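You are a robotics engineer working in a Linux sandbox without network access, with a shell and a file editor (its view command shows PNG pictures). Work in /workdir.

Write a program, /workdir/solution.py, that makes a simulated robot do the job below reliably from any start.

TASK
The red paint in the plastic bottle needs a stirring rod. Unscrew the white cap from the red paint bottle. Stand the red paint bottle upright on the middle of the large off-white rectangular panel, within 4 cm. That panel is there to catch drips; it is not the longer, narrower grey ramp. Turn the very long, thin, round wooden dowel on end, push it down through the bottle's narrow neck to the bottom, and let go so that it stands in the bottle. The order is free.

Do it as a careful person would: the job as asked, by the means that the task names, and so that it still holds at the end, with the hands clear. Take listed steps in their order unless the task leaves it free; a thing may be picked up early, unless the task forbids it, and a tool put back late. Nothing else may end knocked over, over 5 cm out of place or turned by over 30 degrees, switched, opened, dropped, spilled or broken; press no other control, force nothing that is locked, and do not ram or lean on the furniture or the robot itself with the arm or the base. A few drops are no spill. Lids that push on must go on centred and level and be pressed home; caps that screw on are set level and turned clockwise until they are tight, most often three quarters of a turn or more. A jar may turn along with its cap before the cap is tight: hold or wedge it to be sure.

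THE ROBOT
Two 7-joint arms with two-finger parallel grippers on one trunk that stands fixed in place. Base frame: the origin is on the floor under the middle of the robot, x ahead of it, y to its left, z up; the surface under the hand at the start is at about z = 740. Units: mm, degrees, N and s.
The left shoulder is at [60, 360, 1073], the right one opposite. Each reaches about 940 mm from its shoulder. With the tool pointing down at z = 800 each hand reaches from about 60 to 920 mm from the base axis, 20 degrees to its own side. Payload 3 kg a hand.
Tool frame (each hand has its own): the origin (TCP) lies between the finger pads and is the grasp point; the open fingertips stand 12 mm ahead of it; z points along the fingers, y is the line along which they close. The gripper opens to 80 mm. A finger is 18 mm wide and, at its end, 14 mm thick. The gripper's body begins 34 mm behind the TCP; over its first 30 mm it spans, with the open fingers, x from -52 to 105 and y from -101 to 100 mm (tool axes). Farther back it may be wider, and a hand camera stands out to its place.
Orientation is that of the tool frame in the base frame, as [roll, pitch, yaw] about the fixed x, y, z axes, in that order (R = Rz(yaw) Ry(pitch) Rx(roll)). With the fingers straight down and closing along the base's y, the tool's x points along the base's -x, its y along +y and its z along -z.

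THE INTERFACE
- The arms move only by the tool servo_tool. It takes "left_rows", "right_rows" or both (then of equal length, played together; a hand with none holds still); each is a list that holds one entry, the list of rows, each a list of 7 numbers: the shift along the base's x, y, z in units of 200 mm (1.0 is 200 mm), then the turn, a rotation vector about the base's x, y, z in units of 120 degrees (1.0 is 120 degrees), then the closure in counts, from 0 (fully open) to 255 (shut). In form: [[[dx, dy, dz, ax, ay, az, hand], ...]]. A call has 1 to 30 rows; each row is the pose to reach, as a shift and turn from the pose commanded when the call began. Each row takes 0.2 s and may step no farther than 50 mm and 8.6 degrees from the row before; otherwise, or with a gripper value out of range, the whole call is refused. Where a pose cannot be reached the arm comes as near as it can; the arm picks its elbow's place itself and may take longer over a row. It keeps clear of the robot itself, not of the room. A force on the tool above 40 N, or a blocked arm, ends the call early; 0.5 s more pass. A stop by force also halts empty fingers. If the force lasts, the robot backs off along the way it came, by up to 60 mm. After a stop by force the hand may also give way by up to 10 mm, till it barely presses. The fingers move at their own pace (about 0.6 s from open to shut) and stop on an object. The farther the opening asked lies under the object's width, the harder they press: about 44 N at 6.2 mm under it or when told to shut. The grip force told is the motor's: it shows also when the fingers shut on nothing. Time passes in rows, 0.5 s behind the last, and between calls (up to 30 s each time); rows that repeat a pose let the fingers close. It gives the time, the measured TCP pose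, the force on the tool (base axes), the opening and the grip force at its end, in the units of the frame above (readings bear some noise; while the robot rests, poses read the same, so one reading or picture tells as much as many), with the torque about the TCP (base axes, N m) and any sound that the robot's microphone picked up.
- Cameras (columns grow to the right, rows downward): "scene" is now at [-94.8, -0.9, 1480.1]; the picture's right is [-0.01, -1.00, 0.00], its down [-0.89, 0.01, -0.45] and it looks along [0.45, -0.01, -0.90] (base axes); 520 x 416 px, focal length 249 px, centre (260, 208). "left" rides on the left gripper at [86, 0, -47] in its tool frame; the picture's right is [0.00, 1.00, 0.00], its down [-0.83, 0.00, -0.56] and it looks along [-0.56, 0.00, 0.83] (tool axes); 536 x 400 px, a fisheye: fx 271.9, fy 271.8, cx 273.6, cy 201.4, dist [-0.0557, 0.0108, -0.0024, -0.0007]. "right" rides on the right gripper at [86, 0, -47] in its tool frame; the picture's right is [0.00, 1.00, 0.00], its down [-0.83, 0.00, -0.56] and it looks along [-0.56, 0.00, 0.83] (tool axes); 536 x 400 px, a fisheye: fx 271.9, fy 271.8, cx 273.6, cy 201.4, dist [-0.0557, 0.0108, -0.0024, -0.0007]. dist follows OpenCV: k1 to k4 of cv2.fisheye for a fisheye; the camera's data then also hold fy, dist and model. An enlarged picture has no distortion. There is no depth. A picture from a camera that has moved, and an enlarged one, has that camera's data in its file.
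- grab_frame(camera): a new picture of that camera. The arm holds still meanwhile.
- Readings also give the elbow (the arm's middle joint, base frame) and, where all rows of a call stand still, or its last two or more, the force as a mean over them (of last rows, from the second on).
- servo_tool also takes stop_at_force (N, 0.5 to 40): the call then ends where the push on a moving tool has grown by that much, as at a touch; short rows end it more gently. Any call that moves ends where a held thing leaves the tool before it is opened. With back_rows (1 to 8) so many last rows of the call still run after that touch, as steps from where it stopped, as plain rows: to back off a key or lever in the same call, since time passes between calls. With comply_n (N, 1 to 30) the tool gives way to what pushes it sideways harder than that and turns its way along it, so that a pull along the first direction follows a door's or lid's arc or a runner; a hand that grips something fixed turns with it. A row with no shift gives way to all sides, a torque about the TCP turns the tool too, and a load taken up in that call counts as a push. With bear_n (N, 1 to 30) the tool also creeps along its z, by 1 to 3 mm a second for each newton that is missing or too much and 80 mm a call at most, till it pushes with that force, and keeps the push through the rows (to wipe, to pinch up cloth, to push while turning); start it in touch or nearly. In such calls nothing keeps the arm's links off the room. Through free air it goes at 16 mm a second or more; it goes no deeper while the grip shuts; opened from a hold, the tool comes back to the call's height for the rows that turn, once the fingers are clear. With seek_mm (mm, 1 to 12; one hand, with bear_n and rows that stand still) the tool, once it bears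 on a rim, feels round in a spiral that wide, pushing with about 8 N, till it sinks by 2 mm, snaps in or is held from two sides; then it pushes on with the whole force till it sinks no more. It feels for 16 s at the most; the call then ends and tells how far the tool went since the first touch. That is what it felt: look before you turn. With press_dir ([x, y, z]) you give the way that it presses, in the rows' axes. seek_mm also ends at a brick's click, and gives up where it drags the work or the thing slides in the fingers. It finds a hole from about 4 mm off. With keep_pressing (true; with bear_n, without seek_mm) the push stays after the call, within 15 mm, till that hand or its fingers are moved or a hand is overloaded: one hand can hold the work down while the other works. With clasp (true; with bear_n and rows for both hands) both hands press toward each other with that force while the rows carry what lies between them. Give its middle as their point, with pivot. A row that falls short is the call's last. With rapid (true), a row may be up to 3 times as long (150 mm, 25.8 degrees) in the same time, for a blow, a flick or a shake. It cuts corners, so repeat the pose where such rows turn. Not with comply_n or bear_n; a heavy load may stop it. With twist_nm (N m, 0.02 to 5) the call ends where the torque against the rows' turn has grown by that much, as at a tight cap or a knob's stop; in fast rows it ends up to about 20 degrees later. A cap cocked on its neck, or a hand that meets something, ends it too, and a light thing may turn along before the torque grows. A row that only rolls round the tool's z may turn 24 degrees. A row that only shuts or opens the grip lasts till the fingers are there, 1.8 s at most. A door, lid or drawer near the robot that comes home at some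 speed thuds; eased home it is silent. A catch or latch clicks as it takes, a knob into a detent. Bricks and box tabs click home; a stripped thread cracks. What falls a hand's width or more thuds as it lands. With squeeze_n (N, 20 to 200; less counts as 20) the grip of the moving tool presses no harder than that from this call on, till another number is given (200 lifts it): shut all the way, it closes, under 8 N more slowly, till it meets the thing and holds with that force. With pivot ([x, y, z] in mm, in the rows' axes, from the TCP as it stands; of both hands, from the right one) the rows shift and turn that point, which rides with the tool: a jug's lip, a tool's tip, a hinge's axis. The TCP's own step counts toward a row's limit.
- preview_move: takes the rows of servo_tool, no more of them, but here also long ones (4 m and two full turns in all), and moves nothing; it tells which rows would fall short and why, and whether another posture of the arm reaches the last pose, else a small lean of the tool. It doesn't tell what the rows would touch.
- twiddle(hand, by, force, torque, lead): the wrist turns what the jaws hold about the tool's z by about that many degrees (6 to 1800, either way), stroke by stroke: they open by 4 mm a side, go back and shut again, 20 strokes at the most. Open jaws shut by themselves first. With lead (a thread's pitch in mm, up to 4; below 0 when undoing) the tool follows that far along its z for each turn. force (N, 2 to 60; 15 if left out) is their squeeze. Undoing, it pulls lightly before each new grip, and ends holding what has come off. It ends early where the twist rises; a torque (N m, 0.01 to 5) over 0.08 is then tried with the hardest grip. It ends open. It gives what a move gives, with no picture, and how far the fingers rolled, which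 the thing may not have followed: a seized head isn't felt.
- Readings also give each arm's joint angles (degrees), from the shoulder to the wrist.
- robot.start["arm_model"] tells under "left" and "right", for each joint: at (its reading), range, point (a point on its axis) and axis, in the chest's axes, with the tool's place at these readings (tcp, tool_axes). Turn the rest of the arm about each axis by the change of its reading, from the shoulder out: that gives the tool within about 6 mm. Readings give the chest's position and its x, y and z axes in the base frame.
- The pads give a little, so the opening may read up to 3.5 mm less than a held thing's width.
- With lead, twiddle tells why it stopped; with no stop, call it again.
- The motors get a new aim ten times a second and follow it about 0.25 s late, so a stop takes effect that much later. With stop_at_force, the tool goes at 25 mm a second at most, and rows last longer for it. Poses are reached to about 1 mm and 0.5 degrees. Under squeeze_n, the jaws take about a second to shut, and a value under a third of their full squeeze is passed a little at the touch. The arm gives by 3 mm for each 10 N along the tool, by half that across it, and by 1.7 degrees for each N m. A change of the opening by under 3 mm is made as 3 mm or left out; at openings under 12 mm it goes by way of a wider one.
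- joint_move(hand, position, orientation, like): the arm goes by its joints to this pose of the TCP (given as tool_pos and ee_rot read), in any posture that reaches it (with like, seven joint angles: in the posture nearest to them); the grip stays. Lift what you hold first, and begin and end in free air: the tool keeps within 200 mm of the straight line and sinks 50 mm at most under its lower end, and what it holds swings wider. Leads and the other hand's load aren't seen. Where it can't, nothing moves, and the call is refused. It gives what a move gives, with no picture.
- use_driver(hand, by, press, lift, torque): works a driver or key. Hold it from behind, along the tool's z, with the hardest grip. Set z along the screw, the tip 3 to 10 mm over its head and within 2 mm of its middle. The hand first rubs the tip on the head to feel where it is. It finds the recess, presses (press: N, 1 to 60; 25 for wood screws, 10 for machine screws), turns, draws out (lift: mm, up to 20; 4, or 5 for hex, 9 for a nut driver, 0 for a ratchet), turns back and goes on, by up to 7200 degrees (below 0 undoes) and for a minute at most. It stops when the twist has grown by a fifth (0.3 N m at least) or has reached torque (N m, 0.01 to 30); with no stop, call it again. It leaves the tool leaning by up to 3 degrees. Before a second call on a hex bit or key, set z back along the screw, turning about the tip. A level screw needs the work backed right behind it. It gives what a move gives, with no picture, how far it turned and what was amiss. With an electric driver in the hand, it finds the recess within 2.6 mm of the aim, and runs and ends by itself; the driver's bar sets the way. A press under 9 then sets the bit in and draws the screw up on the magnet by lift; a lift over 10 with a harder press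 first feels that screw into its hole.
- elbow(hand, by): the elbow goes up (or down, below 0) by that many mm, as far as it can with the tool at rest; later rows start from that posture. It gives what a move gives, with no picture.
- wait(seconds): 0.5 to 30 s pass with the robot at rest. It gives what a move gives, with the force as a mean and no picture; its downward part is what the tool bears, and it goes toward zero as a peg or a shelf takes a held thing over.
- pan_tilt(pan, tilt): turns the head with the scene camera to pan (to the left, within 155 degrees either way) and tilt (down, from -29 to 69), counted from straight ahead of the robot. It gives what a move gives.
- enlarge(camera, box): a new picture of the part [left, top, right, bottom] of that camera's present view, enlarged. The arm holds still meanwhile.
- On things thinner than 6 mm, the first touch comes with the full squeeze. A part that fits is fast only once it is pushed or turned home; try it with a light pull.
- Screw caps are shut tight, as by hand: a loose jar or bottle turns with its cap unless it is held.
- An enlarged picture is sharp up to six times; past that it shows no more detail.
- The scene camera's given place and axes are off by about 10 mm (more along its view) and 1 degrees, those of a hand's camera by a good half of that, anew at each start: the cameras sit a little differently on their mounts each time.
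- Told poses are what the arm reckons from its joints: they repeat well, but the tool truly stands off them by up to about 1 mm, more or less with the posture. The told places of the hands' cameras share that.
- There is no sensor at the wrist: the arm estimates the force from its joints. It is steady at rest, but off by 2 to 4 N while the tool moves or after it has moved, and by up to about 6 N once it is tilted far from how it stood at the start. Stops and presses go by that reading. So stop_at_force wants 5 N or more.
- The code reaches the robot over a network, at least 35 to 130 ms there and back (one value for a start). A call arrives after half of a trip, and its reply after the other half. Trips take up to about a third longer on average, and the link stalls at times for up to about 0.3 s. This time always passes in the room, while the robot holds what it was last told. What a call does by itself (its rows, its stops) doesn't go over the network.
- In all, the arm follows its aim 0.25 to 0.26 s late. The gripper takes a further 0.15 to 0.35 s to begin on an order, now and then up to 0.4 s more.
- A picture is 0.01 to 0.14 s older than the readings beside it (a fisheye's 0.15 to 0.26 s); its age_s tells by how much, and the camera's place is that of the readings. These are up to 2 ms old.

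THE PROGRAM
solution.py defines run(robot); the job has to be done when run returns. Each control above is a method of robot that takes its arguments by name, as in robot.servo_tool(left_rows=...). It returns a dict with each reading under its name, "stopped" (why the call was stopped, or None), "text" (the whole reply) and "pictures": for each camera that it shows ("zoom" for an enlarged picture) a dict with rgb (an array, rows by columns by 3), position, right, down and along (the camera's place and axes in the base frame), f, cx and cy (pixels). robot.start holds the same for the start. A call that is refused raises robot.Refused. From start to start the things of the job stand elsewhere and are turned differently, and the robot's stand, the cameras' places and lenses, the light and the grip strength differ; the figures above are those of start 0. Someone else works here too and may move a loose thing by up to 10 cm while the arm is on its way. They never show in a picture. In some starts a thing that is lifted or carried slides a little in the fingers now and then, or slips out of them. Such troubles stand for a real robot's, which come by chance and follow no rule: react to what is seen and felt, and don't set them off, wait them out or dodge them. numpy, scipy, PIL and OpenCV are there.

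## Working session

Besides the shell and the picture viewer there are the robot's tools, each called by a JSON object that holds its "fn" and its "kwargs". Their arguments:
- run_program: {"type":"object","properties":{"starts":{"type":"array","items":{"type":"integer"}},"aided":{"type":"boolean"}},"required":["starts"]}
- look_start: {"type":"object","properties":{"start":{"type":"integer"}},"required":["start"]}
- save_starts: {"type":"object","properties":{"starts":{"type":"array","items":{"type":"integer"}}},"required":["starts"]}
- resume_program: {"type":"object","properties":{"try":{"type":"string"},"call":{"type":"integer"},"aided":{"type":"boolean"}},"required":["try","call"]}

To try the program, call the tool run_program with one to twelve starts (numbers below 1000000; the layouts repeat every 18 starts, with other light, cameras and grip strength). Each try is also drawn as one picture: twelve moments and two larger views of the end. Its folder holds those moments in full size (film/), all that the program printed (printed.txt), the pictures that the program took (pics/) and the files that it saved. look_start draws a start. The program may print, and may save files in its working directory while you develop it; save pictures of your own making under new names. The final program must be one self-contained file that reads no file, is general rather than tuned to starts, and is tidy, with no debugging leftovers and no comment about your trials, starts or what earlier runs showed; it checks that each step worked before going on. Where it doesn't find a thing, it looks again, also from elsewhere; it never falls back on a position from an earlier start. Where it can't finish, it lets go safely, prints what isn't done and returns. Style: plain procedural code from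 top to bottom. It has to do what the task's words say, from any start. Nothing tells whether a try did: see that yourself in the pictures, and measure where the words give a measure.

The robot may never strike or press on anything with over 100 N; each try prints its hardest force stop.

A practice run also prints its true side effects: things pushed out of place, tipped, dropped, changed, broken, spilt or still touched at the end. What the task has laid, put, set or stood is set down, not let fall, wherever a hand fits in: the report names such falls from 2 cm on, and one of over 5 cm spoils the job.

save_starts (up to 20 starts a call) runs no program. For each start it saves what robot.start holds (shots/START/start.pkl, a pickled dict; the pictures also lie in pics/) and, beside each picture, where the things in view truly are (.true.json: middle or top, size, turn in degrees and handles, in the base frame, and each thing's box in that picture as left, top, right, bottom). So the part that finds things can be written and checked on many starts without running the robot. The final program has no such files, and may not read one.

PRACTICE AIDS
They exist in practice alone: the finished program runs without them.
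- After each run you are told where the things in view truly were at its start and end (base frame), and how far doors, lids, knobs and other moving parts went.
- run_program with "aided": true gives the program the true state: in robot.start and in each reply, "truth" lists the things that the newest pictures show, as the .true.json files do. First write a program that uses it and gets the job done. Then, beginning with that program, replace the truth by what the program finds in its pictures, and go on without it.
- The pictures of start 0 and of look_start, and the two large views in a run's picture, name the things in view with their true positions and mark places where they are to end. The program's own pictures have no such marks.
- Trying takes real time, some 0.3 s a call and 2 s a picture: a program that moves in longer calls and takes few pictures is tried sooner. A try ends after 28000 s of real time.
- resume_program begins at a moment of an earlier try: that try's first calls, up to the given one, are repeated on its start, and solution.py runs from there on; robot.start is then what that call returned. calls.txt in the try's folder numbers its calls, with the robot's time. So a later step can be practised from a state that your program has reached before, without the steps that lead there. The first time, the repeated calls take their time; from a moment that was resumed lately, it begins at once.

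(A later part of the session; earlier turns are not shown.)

View /tmp/m0.png

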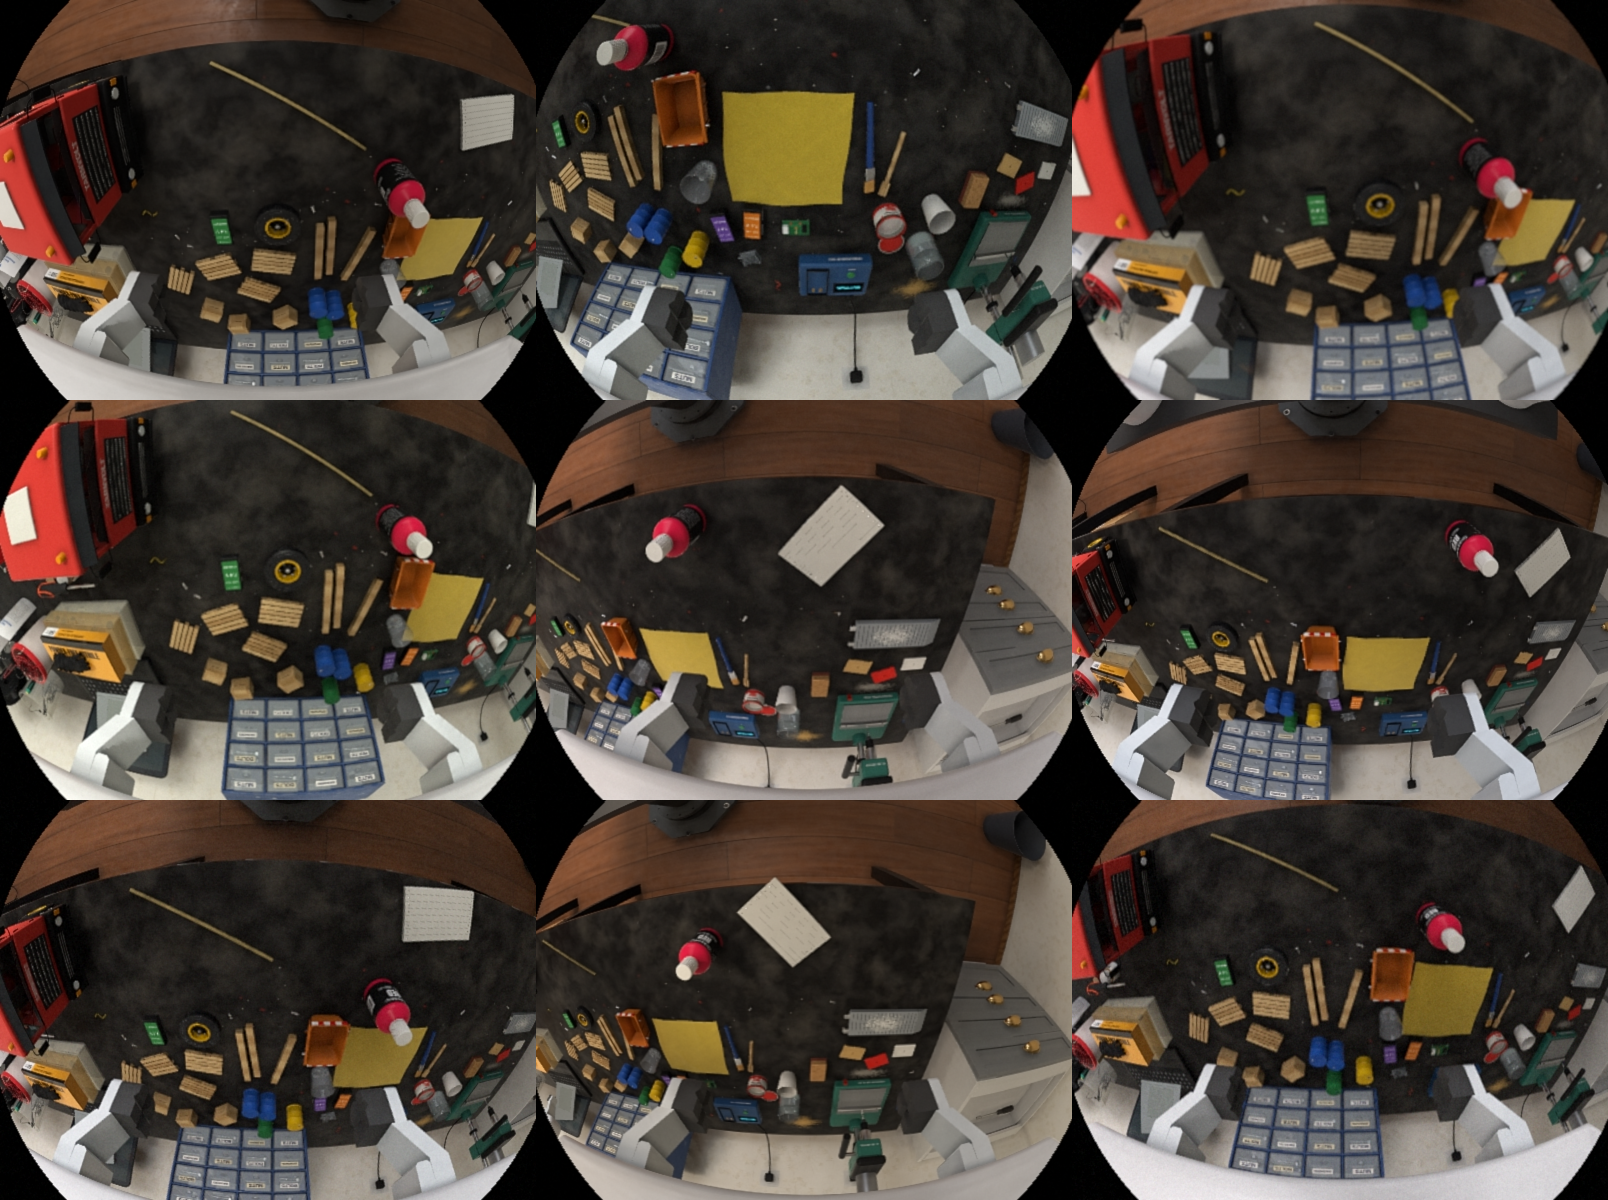

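```bash
mkdir -p /workdir/dev; cd /workdir/dev; cat > kin.py <<'EOF'
import numpy as np, pickle
from scipy.spatial.transform import Rotation as Rot
from scipy.optimize import least_squares
S=pickle.load(open('/workdir/shots/0/start.pkl','rb'))
AM=S['arm_model']; CH=np.array([0,0,1073.])
def fk(h,q):
    m=AM[h]; R=np.eye(3); t=np.zeros(3); pts=[]
    for i in range(7):
        p=np.array(m['point'][i]); a=np.array(m['axis'][i]); a=a/np.linalg.norm(a)
        pts.append(R@p+t+CH)
        Ri=Rot.from_rotvec(a*np.radians(q[i]-m['at'][i])).as_matrix()
        t=R@(p-Ri@p)+t; R=R@Ri
    return R@np.array(m['tcp'])+t+CH, R@np.array(m['tool_axes']).T, np.array(pts)
def side(head,tilt=0):
    a,b=np.radians([head,tilt]); z=np.array([np.cos(a)*np.cos(b),np.sin(a)*np.cos(b),-np.sin(b)])
    x=np.array([np.cos(a)*np.sin(b),np.sin(a)*np.sin(b),np.cos(b)])
    return np.c_[x,np.cross(z,x),z]
def ik(h,p,R,q0,w=0.02):
    rg=np.array(AM[h]['range']); mid=rg.mean(1); half=(rg[:,1]-rg[:,0])/2
    def f(q):
        P,Q,_=fk(h,q)
        return np.r_[P-p,200*Rot.from_matrix(Q@R.T).as_rotvec(),w*100*((q-mid)/half)**3]
    r=least_squares(f,np.clip(q0,rg[:,0]+1,rg[:,1]-1),bounds=(rg[:,0],rg[:,1]))
    return r.x,np.linalg.norm(r.fun[:6])
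if __name__=='__main__':
    np.set_printoptions(precision=0,suppress=True,linewidth=150)
    for p in [(480,30,800),(435,119,810),(410,380,810),(508,571,810),(530,474,810)]:
        for head in (-120,-90,-60,-45):
            best=None
            for q0 in ([0,20,0,100,90,90,50],[0,20,0,100,-90,90,50],[-30,30,30,100,-60,90,50]):
                q,e=ik('left',np.array(p),side(head,5),np.array(q0,float))
                if best is None or e<best[1]-.05: best=(q,e)
            q,e=best; P=fk('left',q)[2]
            print(p,head,q,round(e,1),'elbow',P[3],'wrist',P[4])
    for p in [(480,30,935),(480,30,1080)]:
        for head in (120,90,60,45):
            q,e=ik('right',np.array(p),side(head,0),np.array([0,20,0,100,-90,90,50.]))
            P=fk('right',q)[2]
            print(p,head,q,round(e,1),'elbow',P[3],'wrist',P[4])
EOF
python3 kin.py
```

```text
(480, 30, 800) -120 [  6.  48.  10. 110.  70.  85.  23.] 0.0 elbow [ 347.  313. 1222.] wrist [550. 220. 899.]
(480, 30, 800) -90 [-20.  49.  37. 128.  91.  57.   8.] 0.0 elbow [ 342.  410. 1230.] wrist [468. 229. 905.]
(480, 30, 800) -60 [-32.  57.  49. 136. 130.  53. -25.] 0.0 elbow [ 343.  465. 1197.] wrist [413. 221. 897.]
(480, 30, 800) -45 [-36.  65.  51. 140. 145.  62. -42.] 0.0 elbow [ 347.  489. 1161.] wrist [380. 214. 883.]
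(435, 119, 810) -120 [  0.  41.   7. 123.  64.  88.  17.] 0.0 elbow [ 330.  349. 1257.] wrist [513. 304. 912.]
(435, 119, 810) -90 [-32.  42.  36. 140.  83.  62.   6.] 0.0 elbow [ 307.  459. 1262.] wrist [426. 318. 915.]
(435, 119, 810) -60 [-52.  55.  51. 149. 117.  51. -25.] 0.0 elbow [ 290.  546. 1211.] wrist [368. 310. 907.]
(435, 119, 810) -45 [-54.  61.  51. 152. 133.  59. -42.] 0.0 elbow [ 288.  569. 1178.] wrist [335. 302. 893.]
(410, 380, 810) -120 [-22.  43.  -3. 118.  37. 102.  10.] 0.0 elbow [ 314.  466. 1249.] wrist [496. 560. 914.]
(410, 380, 810) -90 [-21.  37. -11. 133.  61.  96.   6.] 0.0 elbow [ 292.  467. 1276.] wrist [401. 579. 915.]
(410, 380, 810) -60 [-44.  32.   6. 149.  81.  82.   0.] 0.0 elbow [ 234.  518. 1299.] wrist [310. 552. 916.]
(410, 380, 810) -45 [-68.  34.  26. 156.  91.  71.  -7.] 0.0 elbow [ 181.  568. 1294.] wrist [277. 528. 915.]
(508, 571, 810) -120 [-40.  67.   4.  67.  26. 126.  22.] 0.0 elbow [ 311.  564. 1119.] wrist [579. 760. 909.]
(508, 571, 810) -90 [-45.  55.  -0.  93.  48. 108.  24.] 0.0 elbow [ 278.  575. 1188.] wrist [473. 770. 908.]
(508, 571, 810) -60 [-53.  44.   4. 116.  69.  90.  20.] 0.0 elbow [ 235.  578. 1242.] wrist [383. 728. 910.]
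(508, 571, 810) -45 [-62.  41.  13. 125.  80.  79.  16.] 0.0 elbow [ 203.  587. 1260.] wrist [351. 695. 912.]
(530, 474, 810) -120 [-31.  60.   2.  81.  34. 117.  22.] 0.0 elbow [ 332.  519. 1157.] wrist [601. 663. 909.]
(530, 474, 810) -90 [-36.  49.   0. 104.  55. 100.  22.] 0.0 elbow [ 298.  531. 1217.] wrist [497. 673. 910.]
(530, 474, 810) -60 [-53.  41.  15. 125.  75.  79.  16.] 0.0 elbow [ 239.  561. 1258.] wrist [409. 634. 912.]
(530, 474, 810) -45 [-65.  41.  27. 134.  87.  68.   9.] 0.0 elbow [ 203.  582. 1265.] wrist [379. 604. 915.]
(480, 30, 935) 120 [ -4.  37.  28. 115.  72.  82.  34.] 0.0 elbow [ 311. -338. 1281.] wrist [ 541. -174. 1008.]
(480, 30, 935) 90 [-34.  45.  62. 132.  95.  48.  15.] 0.0 elbow [ 308. -440. 1270.] wrist [ 458. -177. 1020.]
(480, 30, 935) 60 [ 127.   85.  -71.  146. -164.   80.   75.] 0.1 elbow [ -70.  -60. 1072.] wrist [ 303. -107.  957.]
(480, 30, 935) 45 [ 125.   60.  -70.  144. -164.   64.   50.] 0.0 elbow [ -41.  -81. 1208.] wrist [286. -69. 992.]
(480, 30, 1080) 120 [-17.  22.  41. 118.  75.  85.  47.] 0.0 elbow [ 242. -357. 1344.] wrist [ 528. -181. 1140.]
(480, 30, 1080) 90 [-55.  39.  91. 135.  93.  40.  31.] 0.0 elbow [ 240. -476. 1319.] wrist [ 435. -177. 1155.]
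(480, 30, 1080) 60 [ 127.  -99.  -90.  135. -164.   22. -113.] 9.6 elbow [ 314. -559. 1024.] wrist [ 451. -192. 1057.]
(480, 30, 1080) 45 [ 127.  -99.  -87.  143. -164.   45. -110.] 26.4 elbow [ 314. -561. 1028.] wrist [ 400. -182. 1083.]
```

```bash
cd /workdir/dev; cat > lib0.py <<'EOF'
import numpy as np, cv2, pickle
from scipy.spatial.transform import Rotation as Rot
np.set_printoptions(precision=1,suppress=True,linewidth=160)
ST={}
GRIP={'left':0,'right':0}
def note(r):
    ST.update({k:v for k,v in r.items() if k!='pictures'}); return r
def pose(h):
    return np.array(ST[h+'_tool_pos'],float), Rot.from_euler('xyz',ST[h+'_ee_rot'],degrees=True).as_matrix()
def aim(head,dip):
    a,b=np.radians([head,dip]); z=np.array([np.cos(a)*np.cos(b),np.sin(a)*np.cos(b),-np.sin(b)])
    x=np.array([np.cos(a)*np.sin(b),np.sin(a)*np.sin(b),np.cos(b)])
    return np.c_[x,np.cross(z,x),z]
def counts(gap): return int(round(255*(1-gap/80)))
def brief(h,tag=''):
    print(tag,'t',ST['t'],h,ST[h+'_tool_pos'],ST[h+'_ee_rot'],'F',ST[h+'_ft_force'],'T',ST[h+'_wrist_torque'],'gap',ST[h+'_finger_gap'],ST[h+'_grasp_force'],'q',np.round(ST[h+'_joint angles']),'stop',ST['stopped'])
def move(robot,h,p=None,R=None,gap=None,mm=40,deg=8,**kw):
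    p0,R0=pose(h)
    if gap is not None: GRIP[h]=counts(gap)
    d=np.zeros(3) if p is None else np.array(p,float)-p0
    w=np.zeros(3) if R is None else np.degrees(Rot.from_matrix(R@R0.T).as_rotvec())
    n=int(max(1,np.ceil(max(np.linalg.norm(d)/mm,np.linalg.norm(w)/deg))))
    k=int(np.ceil(n/30)); m=int(np.ceil(n/k))
    for _ in range(k):
        rows=[[*(d/k*(i+1)/m/200),*(w/k*(i+1)/m/120),GRIP[h]] for i in range(m)]
        r=note(robot.servo_tool(**{h+'_rows':[[[float(v) for v in row] for row in rows]]},**kw))
        if r['stopped']: break
    brief(h,'move')
    return r
def truth(robot,name,r=None):
    r=r or robot.start
    T=r['truth']
    if isinstance(T,dict): T=T.get('things',T)
    return [t for t in T if t['name']==name][0]
EOF
cat > e1.py <<'EOF'
def run(robot):
    note(robot.start)
    print(type(robot.start['truth']), str(robot.start['truth'])[:300])
    r=note(robot.pan_tilt(pan=0,tilt=48)); print(r['text'], r['pictures'].keys())
    r=move(robot,'left',[480,250,1000],aim(-90,90)); print(r['text'],r['pictures'].keys())
    move(robot,'left',[480,170,1000],aim(-90,0))
    move(robot,'right',[480,-130,1030],aim(100,90))
    move(robot,'right',[480,-130,1000],aim(90,20))
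    for c in ('scene','left','right'):
        r=robot.grab_frame(camera=c)
    r=robot.enlarge(camera='scene',box=[130,100,390,308]); print(r['text'],{k:v for k,v in r['pictures']['zoom'].items() if k!='rgb'},r['pictures']['zoom']['rgb'].shape)
    r=robot.enlarge(camera='right',box=[170,0,370,150]); print(r['text'],{k:v for k,v in r['pictures']['zoom'].items() if k!='rgb'},r['pictures']['zoom']['rgb'].shape)
    move(robot,'right',[480,-130,1000],aim(90,90))
    move(robot,'right',[480,-130,1000],aim(180,90))
    move(robot,'left',[480,170,1000],aim(-90,0),gap=30)
    r=robot.grab_frame(camera='left')
    r=robot.enlarge(camera='scene',box=[130,100,390,308])
EOF
cat lib0.py e1.py > ../solution.py
```

```text
(no output)
```

{"fn": "run_program", "kwargs": {"starts": [0], "aided": true}}

```text
start 0: the program ran to its end; ended at 20 s after 15 calls; force stops 0; side effects: none; picture: runs/003_start0/film.png
truly, at the start (base frame, mm): red paint bottle middle [396.0, 56.0, 806.0], turned -92.0 degrees; spare floor panel middle [472.0, 371.0, 744.0], turned -19.0 degrees; wooden dowel middle [450.0, -222.0, 742.0], turned -30.0 degrees; lid middle [396.0, 56.0, 862.0], turned -92.0 degrees; spare wheel middle [670.0, -245.0, 751.0], turned -90.0 degrees; model skip middle [680.0, 5.0, 763.0], turned 0.0 degrees; model timber middle [735.0, -138.0, 747.0], turned -85.0 degrees; model timber middle [750.0, -160.0, 747.0], turned -86.0 degrees
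truly, at the end (base frame, mm): red paint bottle middle [396.0, 56.0, 806.0], turned -92.0 degrees; spare floor panel middle [472.0, 371.0, 744.0], turned -19.0 degrees; wooden dowel middle [450.0, -222.0, 742.0], turned -30.0 degrees; lid middle [396.0, 56.0, 862.0], turned -92.0 degrees; spare wheel middle [670.0, -245.0, 751.0], turned -90.0 degrees; model skip middle [680.0, 5.0, 763.0], turned 0.0 degrees; model timber middle [735.0, -138.0, 747.0], turned -85.0 degrees; model timber middle [750.0, -160.0, 747.0], turned -86.0 degrees; model timber middle [760.0, -75.0, 747.0], turned -104.0 degrees; green battery middle [680.0, -350.0, 750.0], turned -86.0 degrees; yellow duster middle [773.0, 156.0, 740.0], its own corners [[673.0, 260.0, 741.0], [667.0, 62.0, 741.0], [866.0, 56.0, 742.0], [872.0, 253.0, 741.0]], 100% lying open; paint brush middle [764.0, 291.0, 745.0], turned 5.0 degrees; model pallet middle [775.0, -255.0, 745.0], turned -99.0 degrees; cup of nuts middle [805.0, 15.0, 770.0], turned -90.0 degrees; far cab door middle [549.0, -545.0, 899.0], turned to 0.0 degrees (shut 0.0, open 80.0); near cab door middle [375.0, -545.0, 899.0], turned to 0.0 degrees (shut 0.0, open 80.0)
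truly, parts that move: far cab door turns from 0 (shut) to 80 (open) degrees: 0 at the start, 0 to 0 on the way, 0 at the end; near cab door turns from 0 (shut) to 80 (open) degrees: 0 at the start, 0 to 0 on the way, 0 at the end
 dict_keys([])
move t 4.2 left [480.4, 250.6, 999.8] [179.9, -0.2, -89.7] F [1.3, -1.0, 0.1] T [0.12, 0.16, 0.06] gap 80.1 0.1 q [ -5. -15.  19. 145.   7.  49. 100.] stop None
t: 4.2
left_tool_pos: [480.4, 250.6, 999.8]
left_ee_rot: [179.9, -0.2, -89.7]
left_ft_force: [1.3, -1.0, 0.1]
left_wrist_torque: [0.12, 0.16, 0.06]
left_finger_gap: 80.1
left_grasp_force: 0.1
left_joint angles: [-4.6, -14.7, 19.1, 145.3, 6.6, 48.9, 99.8]
left_elbow: [57.2, 332.9, 1397.8]
right_tool_pos: [586.3, -138.0, 1162.8]
right_ee_rot: [-180.0, 0.0, -180.0]
right_ft_force: [1.0, 1.7, 0.4]
right_wrist_torque: [-0.26, 0.13, -0.05]
right_finger_gap: 80.1
right_grasp_force: 0.1
right_joint angles: [18.6, 1.5, 4.3, 103.1, -0.1, 75.4, 23.0]
right_elbow: [144.1, -325.1, 1387.1]
left joints allow a turn about the tool's z of: [320.0, -20.0]
chest position: [0.2, 0.2, 1073.0]
chest axes: [[1.0, 0.0, -0.0002], [0.0, 1.0, -0.0001], [0.0002, 0.0001, 1.0]]
head pan, tilt: [0.0, 47.9] dict_keys([])
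move t 7.2 left [480.0, 169.4, 999.8] [-98.1, -89.5, -171.7] F [1.1, 5.0, -5.4] T [-0.7, 0.07, -0.03] gap 80.1 0.0 q [  2.   7.  -4. 144.  88.  92.  28.] stop None
move t 10.0 right [480.3, -129.7, 1029.7] [179.8, -0.2, 99.9] F [2.0, -0.6, -1.3] T [0.09, 0.12, 0.21] gap 80.1 0.0 q [ 18.  -9.  10. 135.   2.  53. 107.] stop None
move t 12.4 right [479.7, -130.3, 1000.1] [-179.8, -69.9, 89.9] F [1.6, 0.1, 0.5] T [0.19, 0.22, 0.57] gap 80.1 0.0 q [ 20.  -2. -11. 145.  84.  68.  40.] stop None
2.00 times; it has an f, cx and cy of its own {'position': array([ -75. ,   -0. , 1501.7]), 'right': array([-0., -1.,  0.]), 'down': array([-0.7,  0. , -0.7]), 'along': array([ 0.7, -0. , -0.7]), 'f': 498.7, 'cx': 260.0, 'cy': 216.0, 'age_s': 0.047} (416, 520, 3)
1.91 times; it has an f, cx and cy of its own {'position': array([ 480.5, -146.1, 1097.1]), 'right': array([ 1.,  0., -0.]), 'down': array([ 0. , -0.8, -0.6]), 'along': array([-0. ,  0.6, -0.8]), 'f': 520.5, 'cx': 279.1, 'cy': 589.3, 'age_s': 0.186} (536, 536, 3)
move t 15.2 right [479.7, -130.5, 1000.3] [-179.9, 0.0, 89.9] F [1.4, -0.2, 0.8] T [-0.03, 0.26, 0.01] gap 80.1 0.1 q [ 18.  -7.  11. 137.   2.  49. 118.] stop None
move t 18.2 right [480.1, -128.9, 1000.5] [179.9, -0.2, -179.7] F [-1.4, -2.6, -0.1] T [0.21, -0.22, -0.02] gap 80.1 0.1 q [ 22.  -6.   7. 137.   1.  49.  28.] stop None
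move t 19.5 left [479.7, 169.5, 999.9] [-45.2, -90.0, 134.9] F [2.3, 3.5, -4.5] T [-0.69, -0.01, -0.07] gap 30.0 0.1 q [  2.   8.  -4. 144.  88.  92.  29.] stop None
```

```bash
cd /workdir; ls -R runs/003_start0 | head -60; head -c 900 runs/003_start0/printed.txt; cat runs/003_start0/calls.txt | cut -c1-150; cat > dev/mont.py <<'EOF'
import sys
from PIL import Image
out=sys.argv[1]; cols=int(sys.argv[2]); fs=sys.argv[3:]
ims=[Image.open(f).convert('RGB') for f in fs]
w=max(i.width for i in ims); h=max(i.height for i in ims)
W=Image.new('RGB',(w*cols,h*((len(ims)+cols-1)//cols)))
for k,i in enumerate(ims): W.paste(i,(k%cols*w,k//cols*h))
W.save(out)
EOF
python3 dev/mont.py /tmp/m.png 3 $(ls runs/003_start0/pics/*.png | grep -v 000_)
```

```text
runs/003_start0:
calls.txt
film
film.png
pics
printed.txt
solution.py

runs/003_start0/film:
00_0s.png
01_0s.png
02_7s.png
03_7s.png
04_12s.png
05_12s.png
06_12s.png
07_12s.png
08_18s.png
09_18s.png
10_20s.png
11_20s.png

runs/003_start0/pics:
000_left.json
000_left.png
000_right.json
000_right.png
000_scene.json
000_scene.png
008_scene.json
008_scene.png
009_left.json
009_left.png
010_right.json
010_right.png
011_zoom.json
011_zoom.png
012_zoom.json
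012_zoom.png
017_left.json
017_left.png
018_zoom.json
018_zoom.png
<class 'list'> [{'name': 'red paint bottle', 'centre': [396.0, 56.0, 806.0], 'size': [64.0, 64.0, 133.0], 'yaw': -92.0, 'tilt': 0, 'foot_top_z': [740.0, 873.0]}, {'name': 'spare floor panel', 'centre': [472.0, 371.0, 744.0], 'size': [160.0, 100.0, 8.0], 'yaw': -19.0, 'tilt': 0, 'foot_top_z': [740.0, 748.0]}, {'nam
t: 1.3
left_tool_pos: [549.0, 382.7, 1165.1]
left_ee_rot: [-180.0, 0.0, 180.0]
left_ft_force: [0.0, -0.1, 0.0]
left_wrist_torque: [0.01, -0.01, -0.01]
left_finger_gap: 80.1
left_grasp_force: 0.1
left_joint angles: [-1.5, -12.9, -1.1, 119.1, -0.2, 73.9, -2.5]
left_elbow: [70.0, 362.0, 1399.0]
right_tool_pos: [586.2, -138.0, 1162.8]
right_ee_rot: [-180.0, 0.0, -180.0]
right_ft_force: [0.3, 0.3, 0.5]
right_wrist_torque: [-0.07, -0.03, 0.0]
right_finger_gap: 80.1
right_grasp_force: 0.0
right_joint angles: [18.6, 1.5, 4.4, 103.1, -0.1, 75.4, 23.0]
right_elbow: [144.1, -325.1, 1387.11 1.3 s pan_tilt
2 4.2 s servo_tool
3 7.2 s servo_tool
4 10.0 s servo_tool
5 12.4 s servo_tool
6 12.5 s grab_frame
7 12.6 s grab_frame
8 12.6 s grab_frame
9 12.7 s enlarge
10 12.8 s enlarge
11 15.2 s servo_tool
12 18.2 s servo_tool
13 19.5 s servo_tool
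14 19.6 s grab_frame
15 19.6 s enlarge
```

View /tmp/m.png

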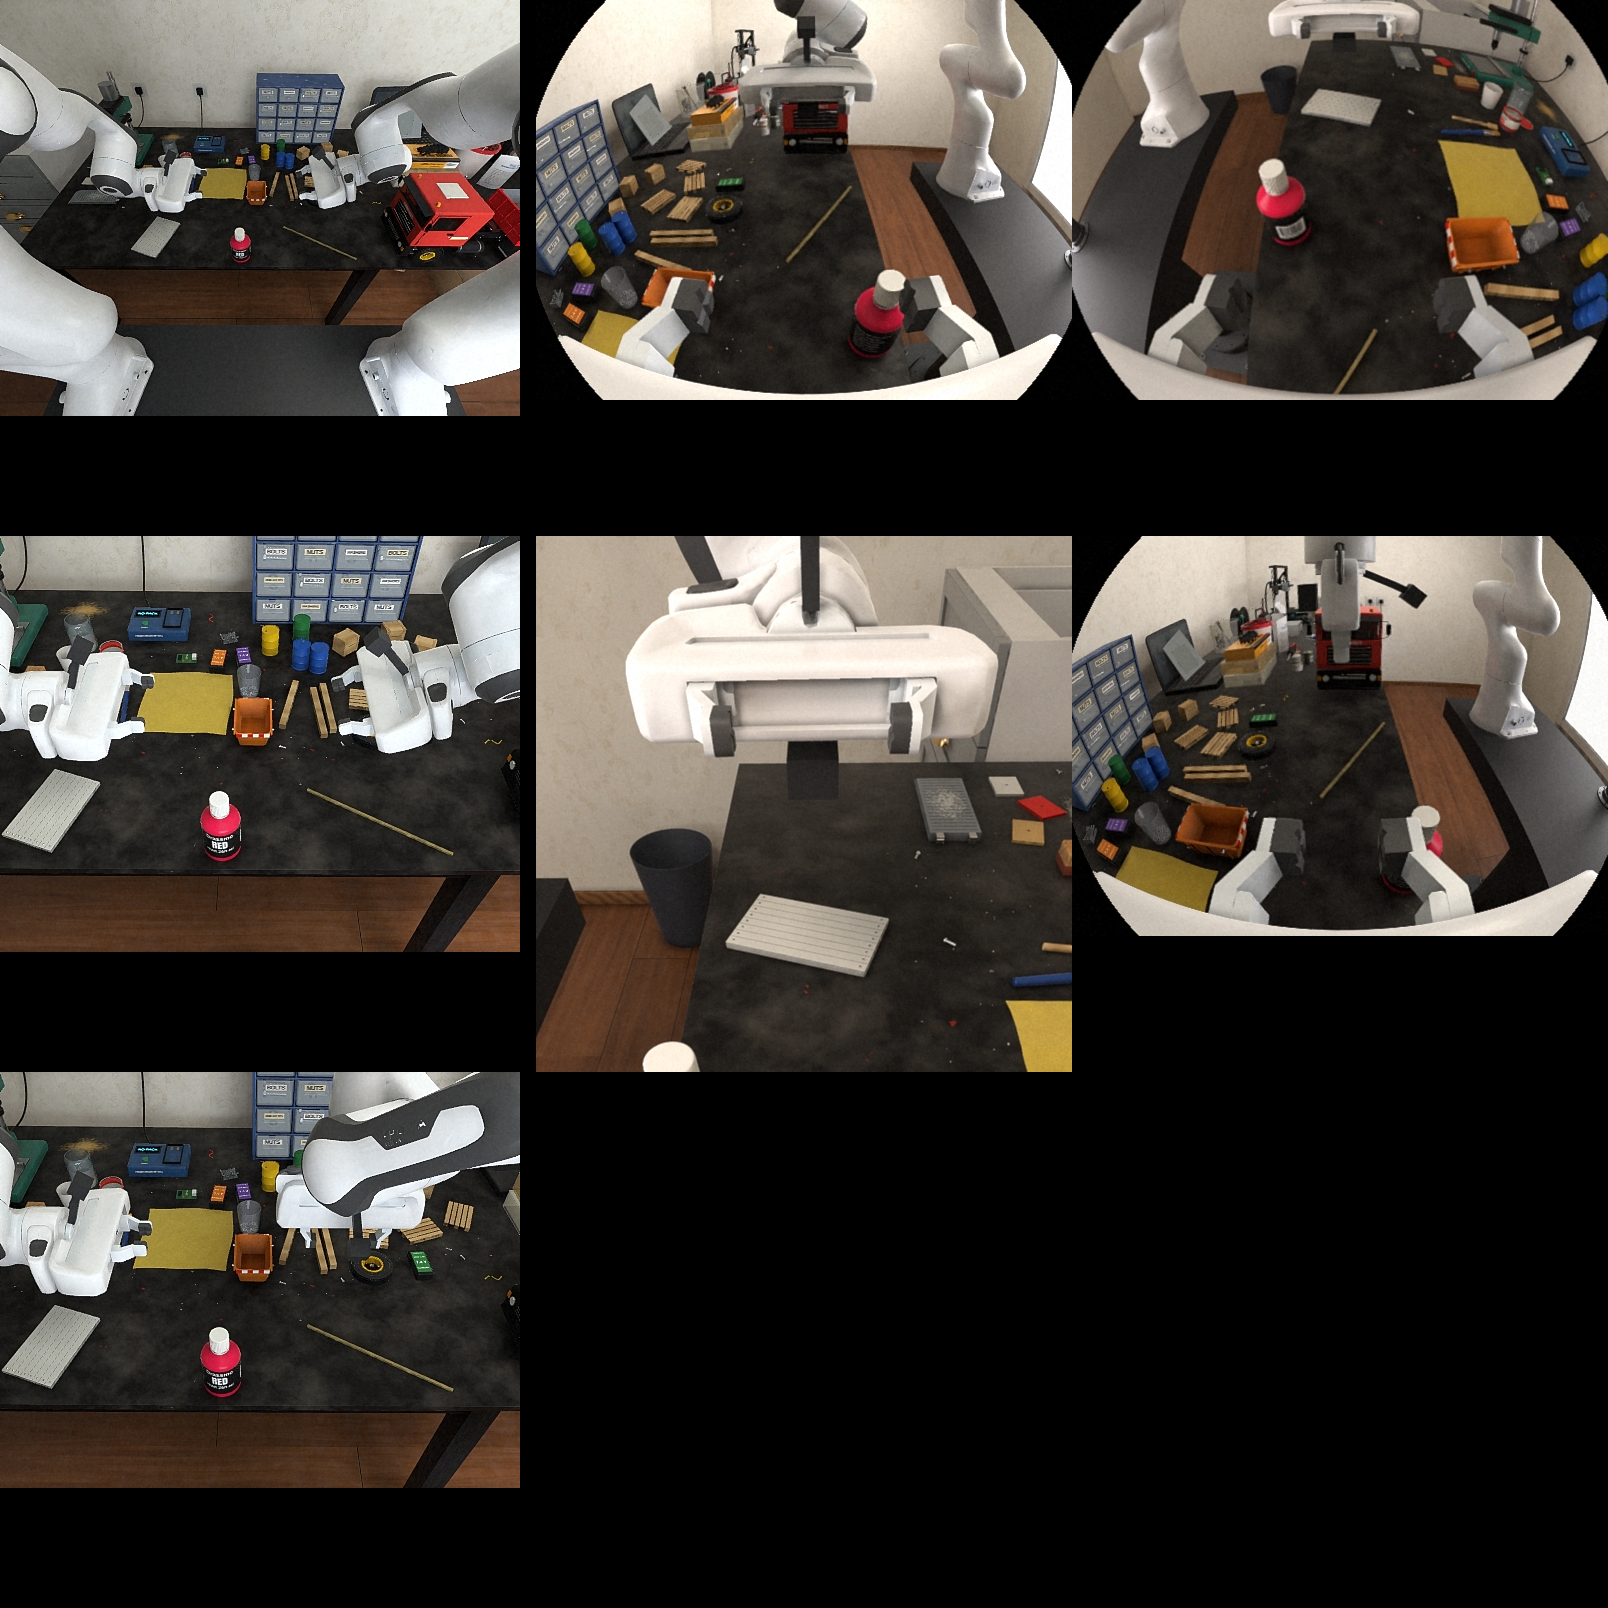

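```bash
cd /workdir/dev; cat > e1.py <<'EOF'
def run(robot):
    note(robot.start)
    move(robot,'left',[396,250,1000],aim(-90,90))
    move(robot,'left',[396,250,900],aim(-90,0))
    move(robot,'right',[400,-60,930],aim(180,90))
    r=robot.enlarge(camera='left',box=[200,0,400,130])
    move(robot,'right',[400,-160,1100],aim(180,90))
    move(robot,'left',[396,230,810],aim(-90,0))
    r=robot.enlarge(camera='left',box=[190,20,360,190])
    r=robot.grab_frame(camera='left')
EOF
cat lib0.py e1.py > ../solution.py
```

```text
(no output)
```

{"fn": "run_program", "kwargs": {"starts": [0]}}

```text
start 0: the program ran to its end; ended at 11 s after 8 calls; force stops 0; side effects: none; picture: runs/004_start0/film.png
truly, at the start (base frame, mm): red paint bottle middle [396.0, 56.0, 806.0], turned -92.0 degrees; spare floor panel middle [472.0, 371.0, 744.0], turned -19.0 degrees; wooden dowel middle [450.0, -222.0, 742.0], turned -30.0 degrees; lid middle [396.0, 56.0, 862.0], turned -92.0 degrees; spare wheel middle [670.0, -245.0, 751.0], turned -90.0 degrees; model skip middle [680.0, 5.0, 763.0], turned 0.0 degrees; model timber middle [735.0, -138.0, 747.0], turned -85.0 degrees; model timber middle [750.0, -160.0, 747.0], turned -86.0 degrees
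truly, at the end (base frame, mm): red paint bottle middle [396.0, 56.0, 806.0], turned -92.0 degrees; spare floor panel middle [472.0, 371.0, 744.0], turned -19.0 degrees; wooden dowel middle [450.0, -222.0, 742.0], turned -30.0 degrees; lid middle [396.0, 56.0, 862.0], turned -92.0 degrees; model skip middle [680.0, 5.0, 763.0], turned 0.0 degrees; paint brush middle [764.0, 291.0, 745.0], turned 5.0 degrees; yellow duster middle [773.0, 156.0, 740.0], its own corners [[673.0, 260.0, 741.0], [667.0, 62.0, 741.0], [866.0, 56.0, 742.0], [872.0, 253.0, 741.0]], 100% lying open; paint stirrer middle [791.0, 334.0, 744.0], turned -10.0 degrees; near cab door middle [375.0, -545.0, 899.0], turned to 0.0 degrees (shut 0.0, open 80.0); spare wheel middle [670.0, -245.0, 751.0], turned -90.0 degrees
truly, parts that move: near cab door turns from 0 (shut) to 80 (open) degrees: 0 at the start, 0 to 0 on the way, 0 at the end
move t 3.0 left [396.0, 250.5, 999.8] [-179.9, 0.2, -89.8] F [0.9, 0.1, 2.5] T [0.04, 0.21, 0.16] gap 80.1 0.0 q [ -5. -32.  24. 159.  15.  52.  96.] stop None
move t 6.0 left [395.8, 249.9, 900.0] [-57.7, -89.7, 147.5] F [1.3, 3.1, -3.5] T [-0.53, 0.04, 0.0] gap 80.1 0.1 q [  1.  20. -17. 150.  76.  98.   9.] stop None
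move t 8.1 right [399.6, -59.5, 929.7] [-180.0, 0.1, 179.9] F [1.8, -0.4, 0.0] T [0.19, 0.15, -0.01] gap 80.1 0.2 q [ 27.  -3.  15. 146.   1.  37.  41.] stop None
move t 9.8 right [400.1, -159.9, 1099.5] [179.8, 0.1, -180.0] F [3.8, 0.7, -3.0] T [-0.07, 0.41, -0.16] gap 80.1 0.0 q [ 23. -29.   7. 143.   4.  66.  27.] stop None
move t 11.0 left [396.2, 229.6, 809.5] [-50.0, -89.7, 139.9] F [2.5, 3.8, -4.5] T [-0.69, 0.02, -0.07] gap 80.1 0.0 q [  0.  37. -12. 142.  81.  97.  -0.] stop None
```

```bash
cd /workdir; python3 dev/mont.py /tmp/m.png 3 $(ls runs/004_start0/pics/*.png | grep -v 000_); for f in runs/004_start0/pics/*zoom.json; do cat $f; echo; done
```

```text
{"position": [396.1, 297.2, 984.7], "right": [-1.0, 0.0028, -0.0032], "down": [0.0042, 0.5591, -0.8291], "along": [-0.0005, -0.8291, -0.5591], "f": 510.2, "cx": 185.9, "cy": 616.0, "age_s": 0.173}
{"position": [397.0, 276.9, 894.4], "right": [-1.0, -0.0018, -0.0052], "down": [0.0033, 0.5605, -0.8282], "along": [0.0044, -0.8282, -0.5605], "f": 655.0, "cx": 263.0, "cy": 563.3, "age_s": 0.191}
```

View /tmp/m.png

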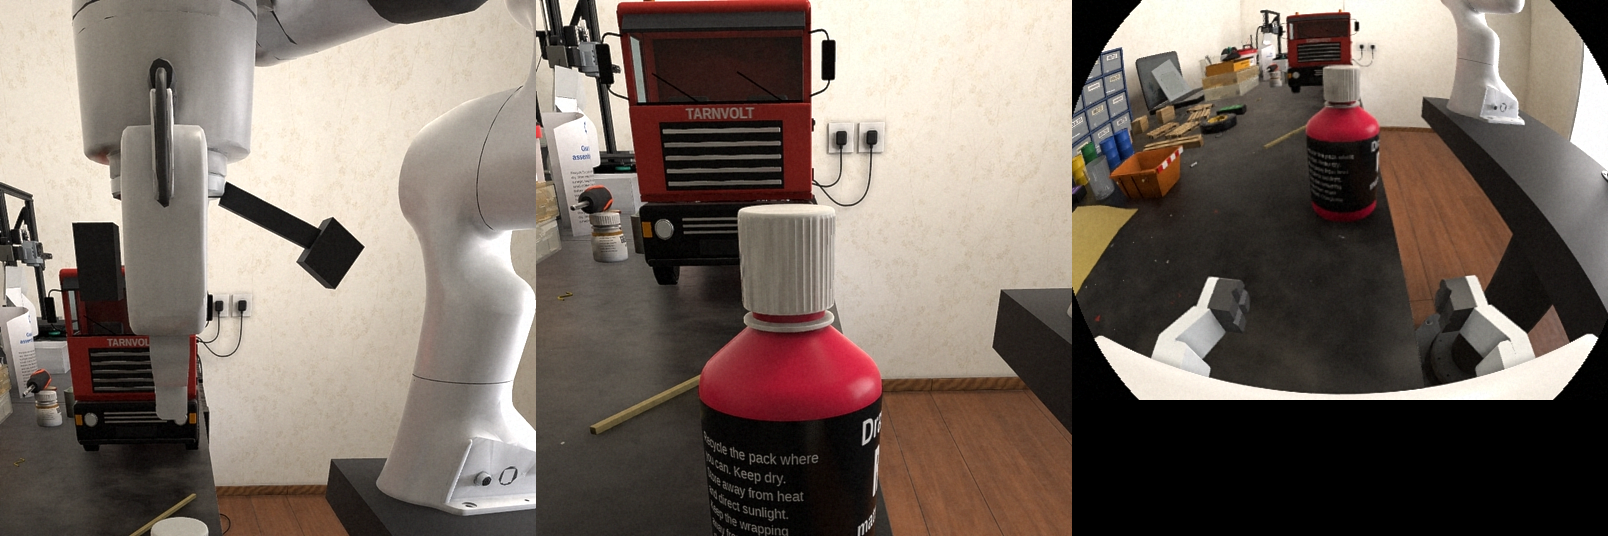

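```bash
cd /workdir; python3 -c "
import json,numpy as np,glob
fs=sorted(glob.glob('runs/004_start0/pics/*zoom.json'))
def bp(c,u,v,y):
    d=np.array(c['along'])+np.array(c['right'])*(u-c['cx'])/c['f']+np.array(c['down'])*(v-c['cy'])/c['f']
    p=np.array(c['position']); return p+d*(y-p[1])/d[1]
c=json.load(open(fs[0]))
for n,u,v,y in [('cam top',333,217,12),('cam out',364,249,12),('cam low',333,288,12),('cam in',298,260,12),('stalk root',222,195,0),('box tl',73,224,14),('box bl',77,297,14),('box br',124,300,14),('tip',172,420,50),('palm',170,335,90),('body l',126,250,90),('body r',207,250,90),('link7 l',83,150,0),('link7 r',251,150,0)]:
    p=bp(c,u,v,-59.5+y); print(n,'tool x',round(399.6-p[0]),'tool z',round(929.7-p[2]))
c=json.load(open(fs[1]))
for n,u,v in [('captop l',737,211),('captop r',836,211),('capbot l',742,305),('capbot r',834,305),('ring l',743,320),('ring r',834,320),('sh l',700,382),('sh r',882,382),('label l',701,404),('label r',882,408)]:
    p=bp(c,u-536,v,56); print(n,p.round(1))
"
```

```text
cam top tool x 83 tool z -79
cam out tool x 102 tool z -65
cam low tool x 88 tool z -47
cam in tool x 67 tool z -60
stalk root tool x 24 tool z -90
box tl tool x -56 tool z -76
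box bl tool x -58 tool z -43
box br tool x -31 tool z -42
tip tool x -4 tool z 16
palm tool x -3 tool z -31
body l tool x -21 tool z -63
body r tool x 13 tool z -63
link7 l tool x -49 tool z -108
link7 r tool x 39 tool z -108
captop l [416.  56. 872.]
captop r [386.5  56.  871.8]
capbot l [416.   56.  845.2]
capbot r [386.4  56.  845.1]
ring l [415.9  56.  840.6]
ring r [386.3  56.  840.4]
sh l [431.7  56.  820.1]
sh r [369.3  56.  819.9]
label l [432.1  56.  812.3]
label r [368.7  56.  810.6]
```

```bash
cd /workdir/dev; cat > e1.py <<'EOF'
def run(robot):
    note(robot.start)
    b=np.array(truth(robot,'lid')['centre'][:2])
    W=np.array([470,30.])
    note(robot.pan_tilt(pan=0,tilt=48))
    move(robot,'right',[*b,1000],aim(-125,90))
    robot.grab_frame(camera='right')
    move(robot,'right',[*b,920],aim(-125,90),gap=60)
    robot.grab_frame(camera='right')
    move(robot,'right',[*b,868],aim(-125,90),mm=20)
    robot.grab_frame(camera='right')
    move(robot,'right',gap=0)
    robot.grab_frame(camera='right')
    move(robot,'right',[*b,888],mm=10)
    move(robot,'right',[*W,888],mm=20)
    move(robot,'right',[*W,864],mm=5,stop_at_force=6)
    move(robot,'left',[W[0],W[1]+220,1000],aim(-90,90))
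    move(robot,'left',[W[0],W[1]+130,900],aim(-90,0))
    move(robot,'left',[W[0],W[1]+90,810],aim(-90,0))
    robot.grab_frame(camera='left')
    r=move(robot,'left',[W[0],W[1]+4,798],aim(-90,0),mm=15); print(r['text'])
    robot.grab_frame(camera='left')
    move(robot,'left',gap=0,squeeze_n=40)
    brief('right')
    robot.grab_frame(camera='left')
    robot.enlarge(camera='scene',box=[200,170,320,266])
    for s in (1,-1):
        print(robot.preview_move(right_rows=[[[0,0,0,0,0,s*(i+1)*8/120,255] for i in range(24)]])['text'])
EOF
cat lib0.py e1.py > ../solution.py
```

```text
(no output)
```

{"fn": "run_program", "kwargs": {"starts": [0], "aided": true}}

```text
start 0: the program ran to its end; ended at 23 s after 23 calls; force stops 0; side effects: paint red is still touched; paint red/cap is still touched; picture: runs/005_start0/film.png
truly, at the start (base frame, mm): red paint bottle middle [396.0, 56.0, 806.0], turned -92.0 degrees; spare floor panel middle [472.0, 371.0, 744.0], turned -19.0 degrees; wooden dowel middle [450.0, -222.0, 742.0], turned -30.0 degrees; lid middle [396.0, 56.0, 862.0], turned -92.0 degrees; spare wheel middle [670.0, -245.0, 751.0], turned -90.0 degrees; model skip middle [680.0, 5.0, 763.0], turned 0.0 degrees; model timber middle [735.0, -138.0, 747.0], turned -85.0 degrees; model timber middle [750.0, -160.0, 747.0], turned -86.0 degrees
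truly, at the end (base frame, mm): red paint bottle middle [470.0, 30.0, 807.0], turned -92.0 degrees; spare floor panel middle [472.0, 371.0, 744.0], turned -19.0 degrees; wooden dowel middle [450.0, -222.0, 742.0], turned -30.0 degrees; lid middle [470.0, 30.0, 863.0], turned -92.0 degrees; stray screw middle [632.0, -57.0, 742.0], turned -106.0 degrees; model skip middle [680.0, 5.0, 763.0], turned 0.0 degrees; stray screw middle [641.0, -181.0, 742.0], turned 20.0 degrees; model timber middle [760.0, -75.0, 747.0], turned -104.0 degrees; model timber middle [735.0, -138.0, 747.0], turned -85.0 degrees; yellow duster middle [773.0, 156.0, 740.0], its own corners [[673.0, 260.0, 741.0], [667.0, 62.0, 741.0], [866.0, 56.0, 742.0], [872.0, 253.0, 741.0]], 100% lying open; cup of nuts middle [805.0, 15.0, 770.0], turned -90.0 degrees; model timber middle [750.0, -160.0, 747.0], turned -86.0 degrees; spare wheel middle [670.0, -245.0, 751.0], turned -90.0 degrees; paint brush middle [764.0, 291.0, 745.0], turned 5.0 degrees; model pallet middle [775.0, -255.0, 745.0], turned -99.0 degrees; green battery middle [680.0, -350.0, 750.0], turned -86.0 degrees
 [ 33.  15.  17. 130.  -8.  36.   2.] stop None
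move t 9.9 right [470.0, 30.4, 887.7] [-179.8, 0.2, -125.0] F [1.1, 0.7, -4.8] T [-0.11, 0.04, 0.0] gap 28.8 43.9 q [ 29.  19.  15. 124.  -8.  38.  -6.] stop None
move t 11.7 right [470.2, 30.5, 868.8] [-179.7, 0.2, -125.0] F [3.2, -1.4, -1.8] T [0.11, 0.33, 0.12] gap 28.8 43.8 q [ 29.  21.  14. 124.  -9.  36.  -5.] stop stopped in row 5 (right hand): the force on the tool changed by as much as was asked; the commanded pose now lies on the row's line, as far along as the tool got
move t 14.7 left [469.2, 250.0, 999.2] [179.8, -0.2, -89.6] F [0.9, -0.5, 0.4] T [0.03, 0.18, 0.01] gap 80.1 0.0 q [ -5. -17.  20. 147.   8.  49. 100.] stop None
move t 17.6 left [471.3, 160.6, 901.6] [-108.8, -89.2, -160.8] F [0.6, 3.8, -5.1] T [-0.7, 0.13, 0.07] gap 80.1 0.0 q [ -2.  23.   1. 141.  89.  90.  16.] stop None
move t 18.8 left [469.0, 118.9, 808.8] [38.1, -89.7, 51.7] F [0.9, 3.4, -4.0] T [-0.66, -0.01, 0.11] gap 80.1 0.0 q [  0.  40.   4. 132.  93.  87.   8.] stop None
move t 20.7 left [470.4, 34.4, 798.6] [61.7, -89.8, 28.2] F [1.8, 4.0, -4.1] T [-0.71, 0.02, -0.11] gap 80.1 0.0 q [  6.  43.  10. 128. 102.  81.   8.] stop None
t: 20.7
left_tool_pos: [470.4, 34.4, 798.6]
left_ee_rot: [61.7, -89.8, 28.2]
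left_ft_force: [1.8, 4.0, -4.1]
left_wrist_torque: [-0.71, 0.02, -0.11]
left_finger_gap: 80.1
left_grasp_force: 0.0
left_joint angles: [5.6, 43.0, 10.5, 128.4, 102.1, 81.2, 7.5]
left_elbow: [332.1, 317.9, 1248.8]
right_tool_pos: [469.9, 30.0, 869.0]
right_ee_rot: [-179.7, 0.2, -125.0]
right_ft_force: [1.5, -0.6, -4.4]
right_wrist_torque: [0.13, 0.13, -0.01]
right_finger_gap: 28.8
right_grasp_force: 43.5
right_joint angles: [29.1, 21.0, 14.4, 124.1, -9.2, 35.6, -5.0]
right_elbow: [214.1, -251.1, 1339.1]
left joints allow a turn about the tool's z of: [220.0, -110.0]
chest position: [0.2, 0.2, 1073.0]
chest axes: [[1.0, 0.0, -0.0001], [0.0, 1.0, -0.0001], [0.0001, 0.0001, 1.0]]
head pan, tilt: [0.0, 48.1]
move t 22.5 left [470.3, 34.4, 798.8] [143.2, -89.6, -53.3] F [0.6, 3.2, -3.5] T [-0.67, -0.02, -0.06] gap 63.0 43.8 q [  6.  43.  10. 129. 102.  81.   8.] stop None
 t 22.5 right [470.0, 29.8, 869.0] [-179.7, 0.2, -125.0] F [1.5, -0.9, -3.6] T [0.06, 0.08, -0.01] gap 28.8 44.2 q [ 29.  21.  14. 124.  -9.  36.  -5.] stop None
every row is in reach
right hand would fall short: row 23, 24 (row 23: joint 7 at its end (1 is at the shoulder); short by 0.0 mm and 9.0 degrees; another posture of the arm reaches the last pose)
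```

```bash
cd /workdir; python3 dev/mont.py /tmp/m.png 3 $(ls runs/005_start0/pics/*.png | grep -v 000_); head -6 runs/005_start0/printed.txt; cat runs/005_start0/calls.txt | tr '\n' ';'
```

```text
move t 3.4 right [395.3, 56.0, 1000.5] [179.9, -0.1, -124.9] F [0.9, -1.1, -0.1] T [0.18, 0.07, 0.04] gap 80.1 0.0 q [ 32.   3.  19. 126.  -1.  51.  -3.] stop None
move t 4.7 right [396.5, 56.4, 919.1] [179.9, -0.2, -125.0] F [1.6, 1.9, 2.2] T [-0.28, 0.12, 0.18] gap 59.9 0.0 q [ 33.  11.  18. 130.  -5.  40.  -0.] stop None
move t 6.0 right [395.7, 55.4, 868.5] [-179.7, 0.1, -125.0] F [1.4, -0.4, -0.9] T [0.05, 0.2, 0.16] gap 59.9 0.1 q [ 34.  17.  17. 131.  -9.  33.   3.] stop None
move t 7.4 right [395.7, 55.4, 868.7] [-179.7, 0.2, -125.0] F [1.4, -0.3, -0.8] T [0.03, 0.21, 0.18] gap 28.8 43.7 q [ 34.  17.  17. 131.  -9.  33.   3.] stop None
move t 8.5 right [396.8, 56.1, 887.7] [-179.8, 0.1, -125.0] F [1.9, -0.5, -3.1] T [-0.05, 0.22, -0.18] gap 28.8 44.2 q [ 33.  15.  17. 130.  -8.  36.   2.] stop None
move t 9.9 right [470.0, 30.4, 887.7] [-179.8, 0.2, -125.0] F [1.1, 0.7, -4.8] T [-0.11, 0.04, 0.0] gap 28.8 43.9 q [ 29.  19.  15. 124.  -8.  38.  -6.] stop None
1 1.2 s pan_tilt;2 3.4 s servo_tool;3 3.5 s grab_frame;4 4.7 s servo_tool;5 4.8 s grab_frame;6 6.0 s servo_tool;7 6.0 s grab_frame;8 7.4 s servo_tool;9 7.5 s grab_frame;10 8.5 s servo_tool;11 9.9 s servo_tool;12 11.7 s servo_tool;13 14.7 s servo_tool;14 17.6 s servo_tool;15 18.8 s servo_tool;16 18.9 s grab_frame;17 20.7 s servo_tool;18 20.8 s grab_frame;19 22.5 s servo_tool;20 22.7 s grab_frame;21 22.8 s enlarge;22 22.9 s preview_move;23 23.0 s preview_move;
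```

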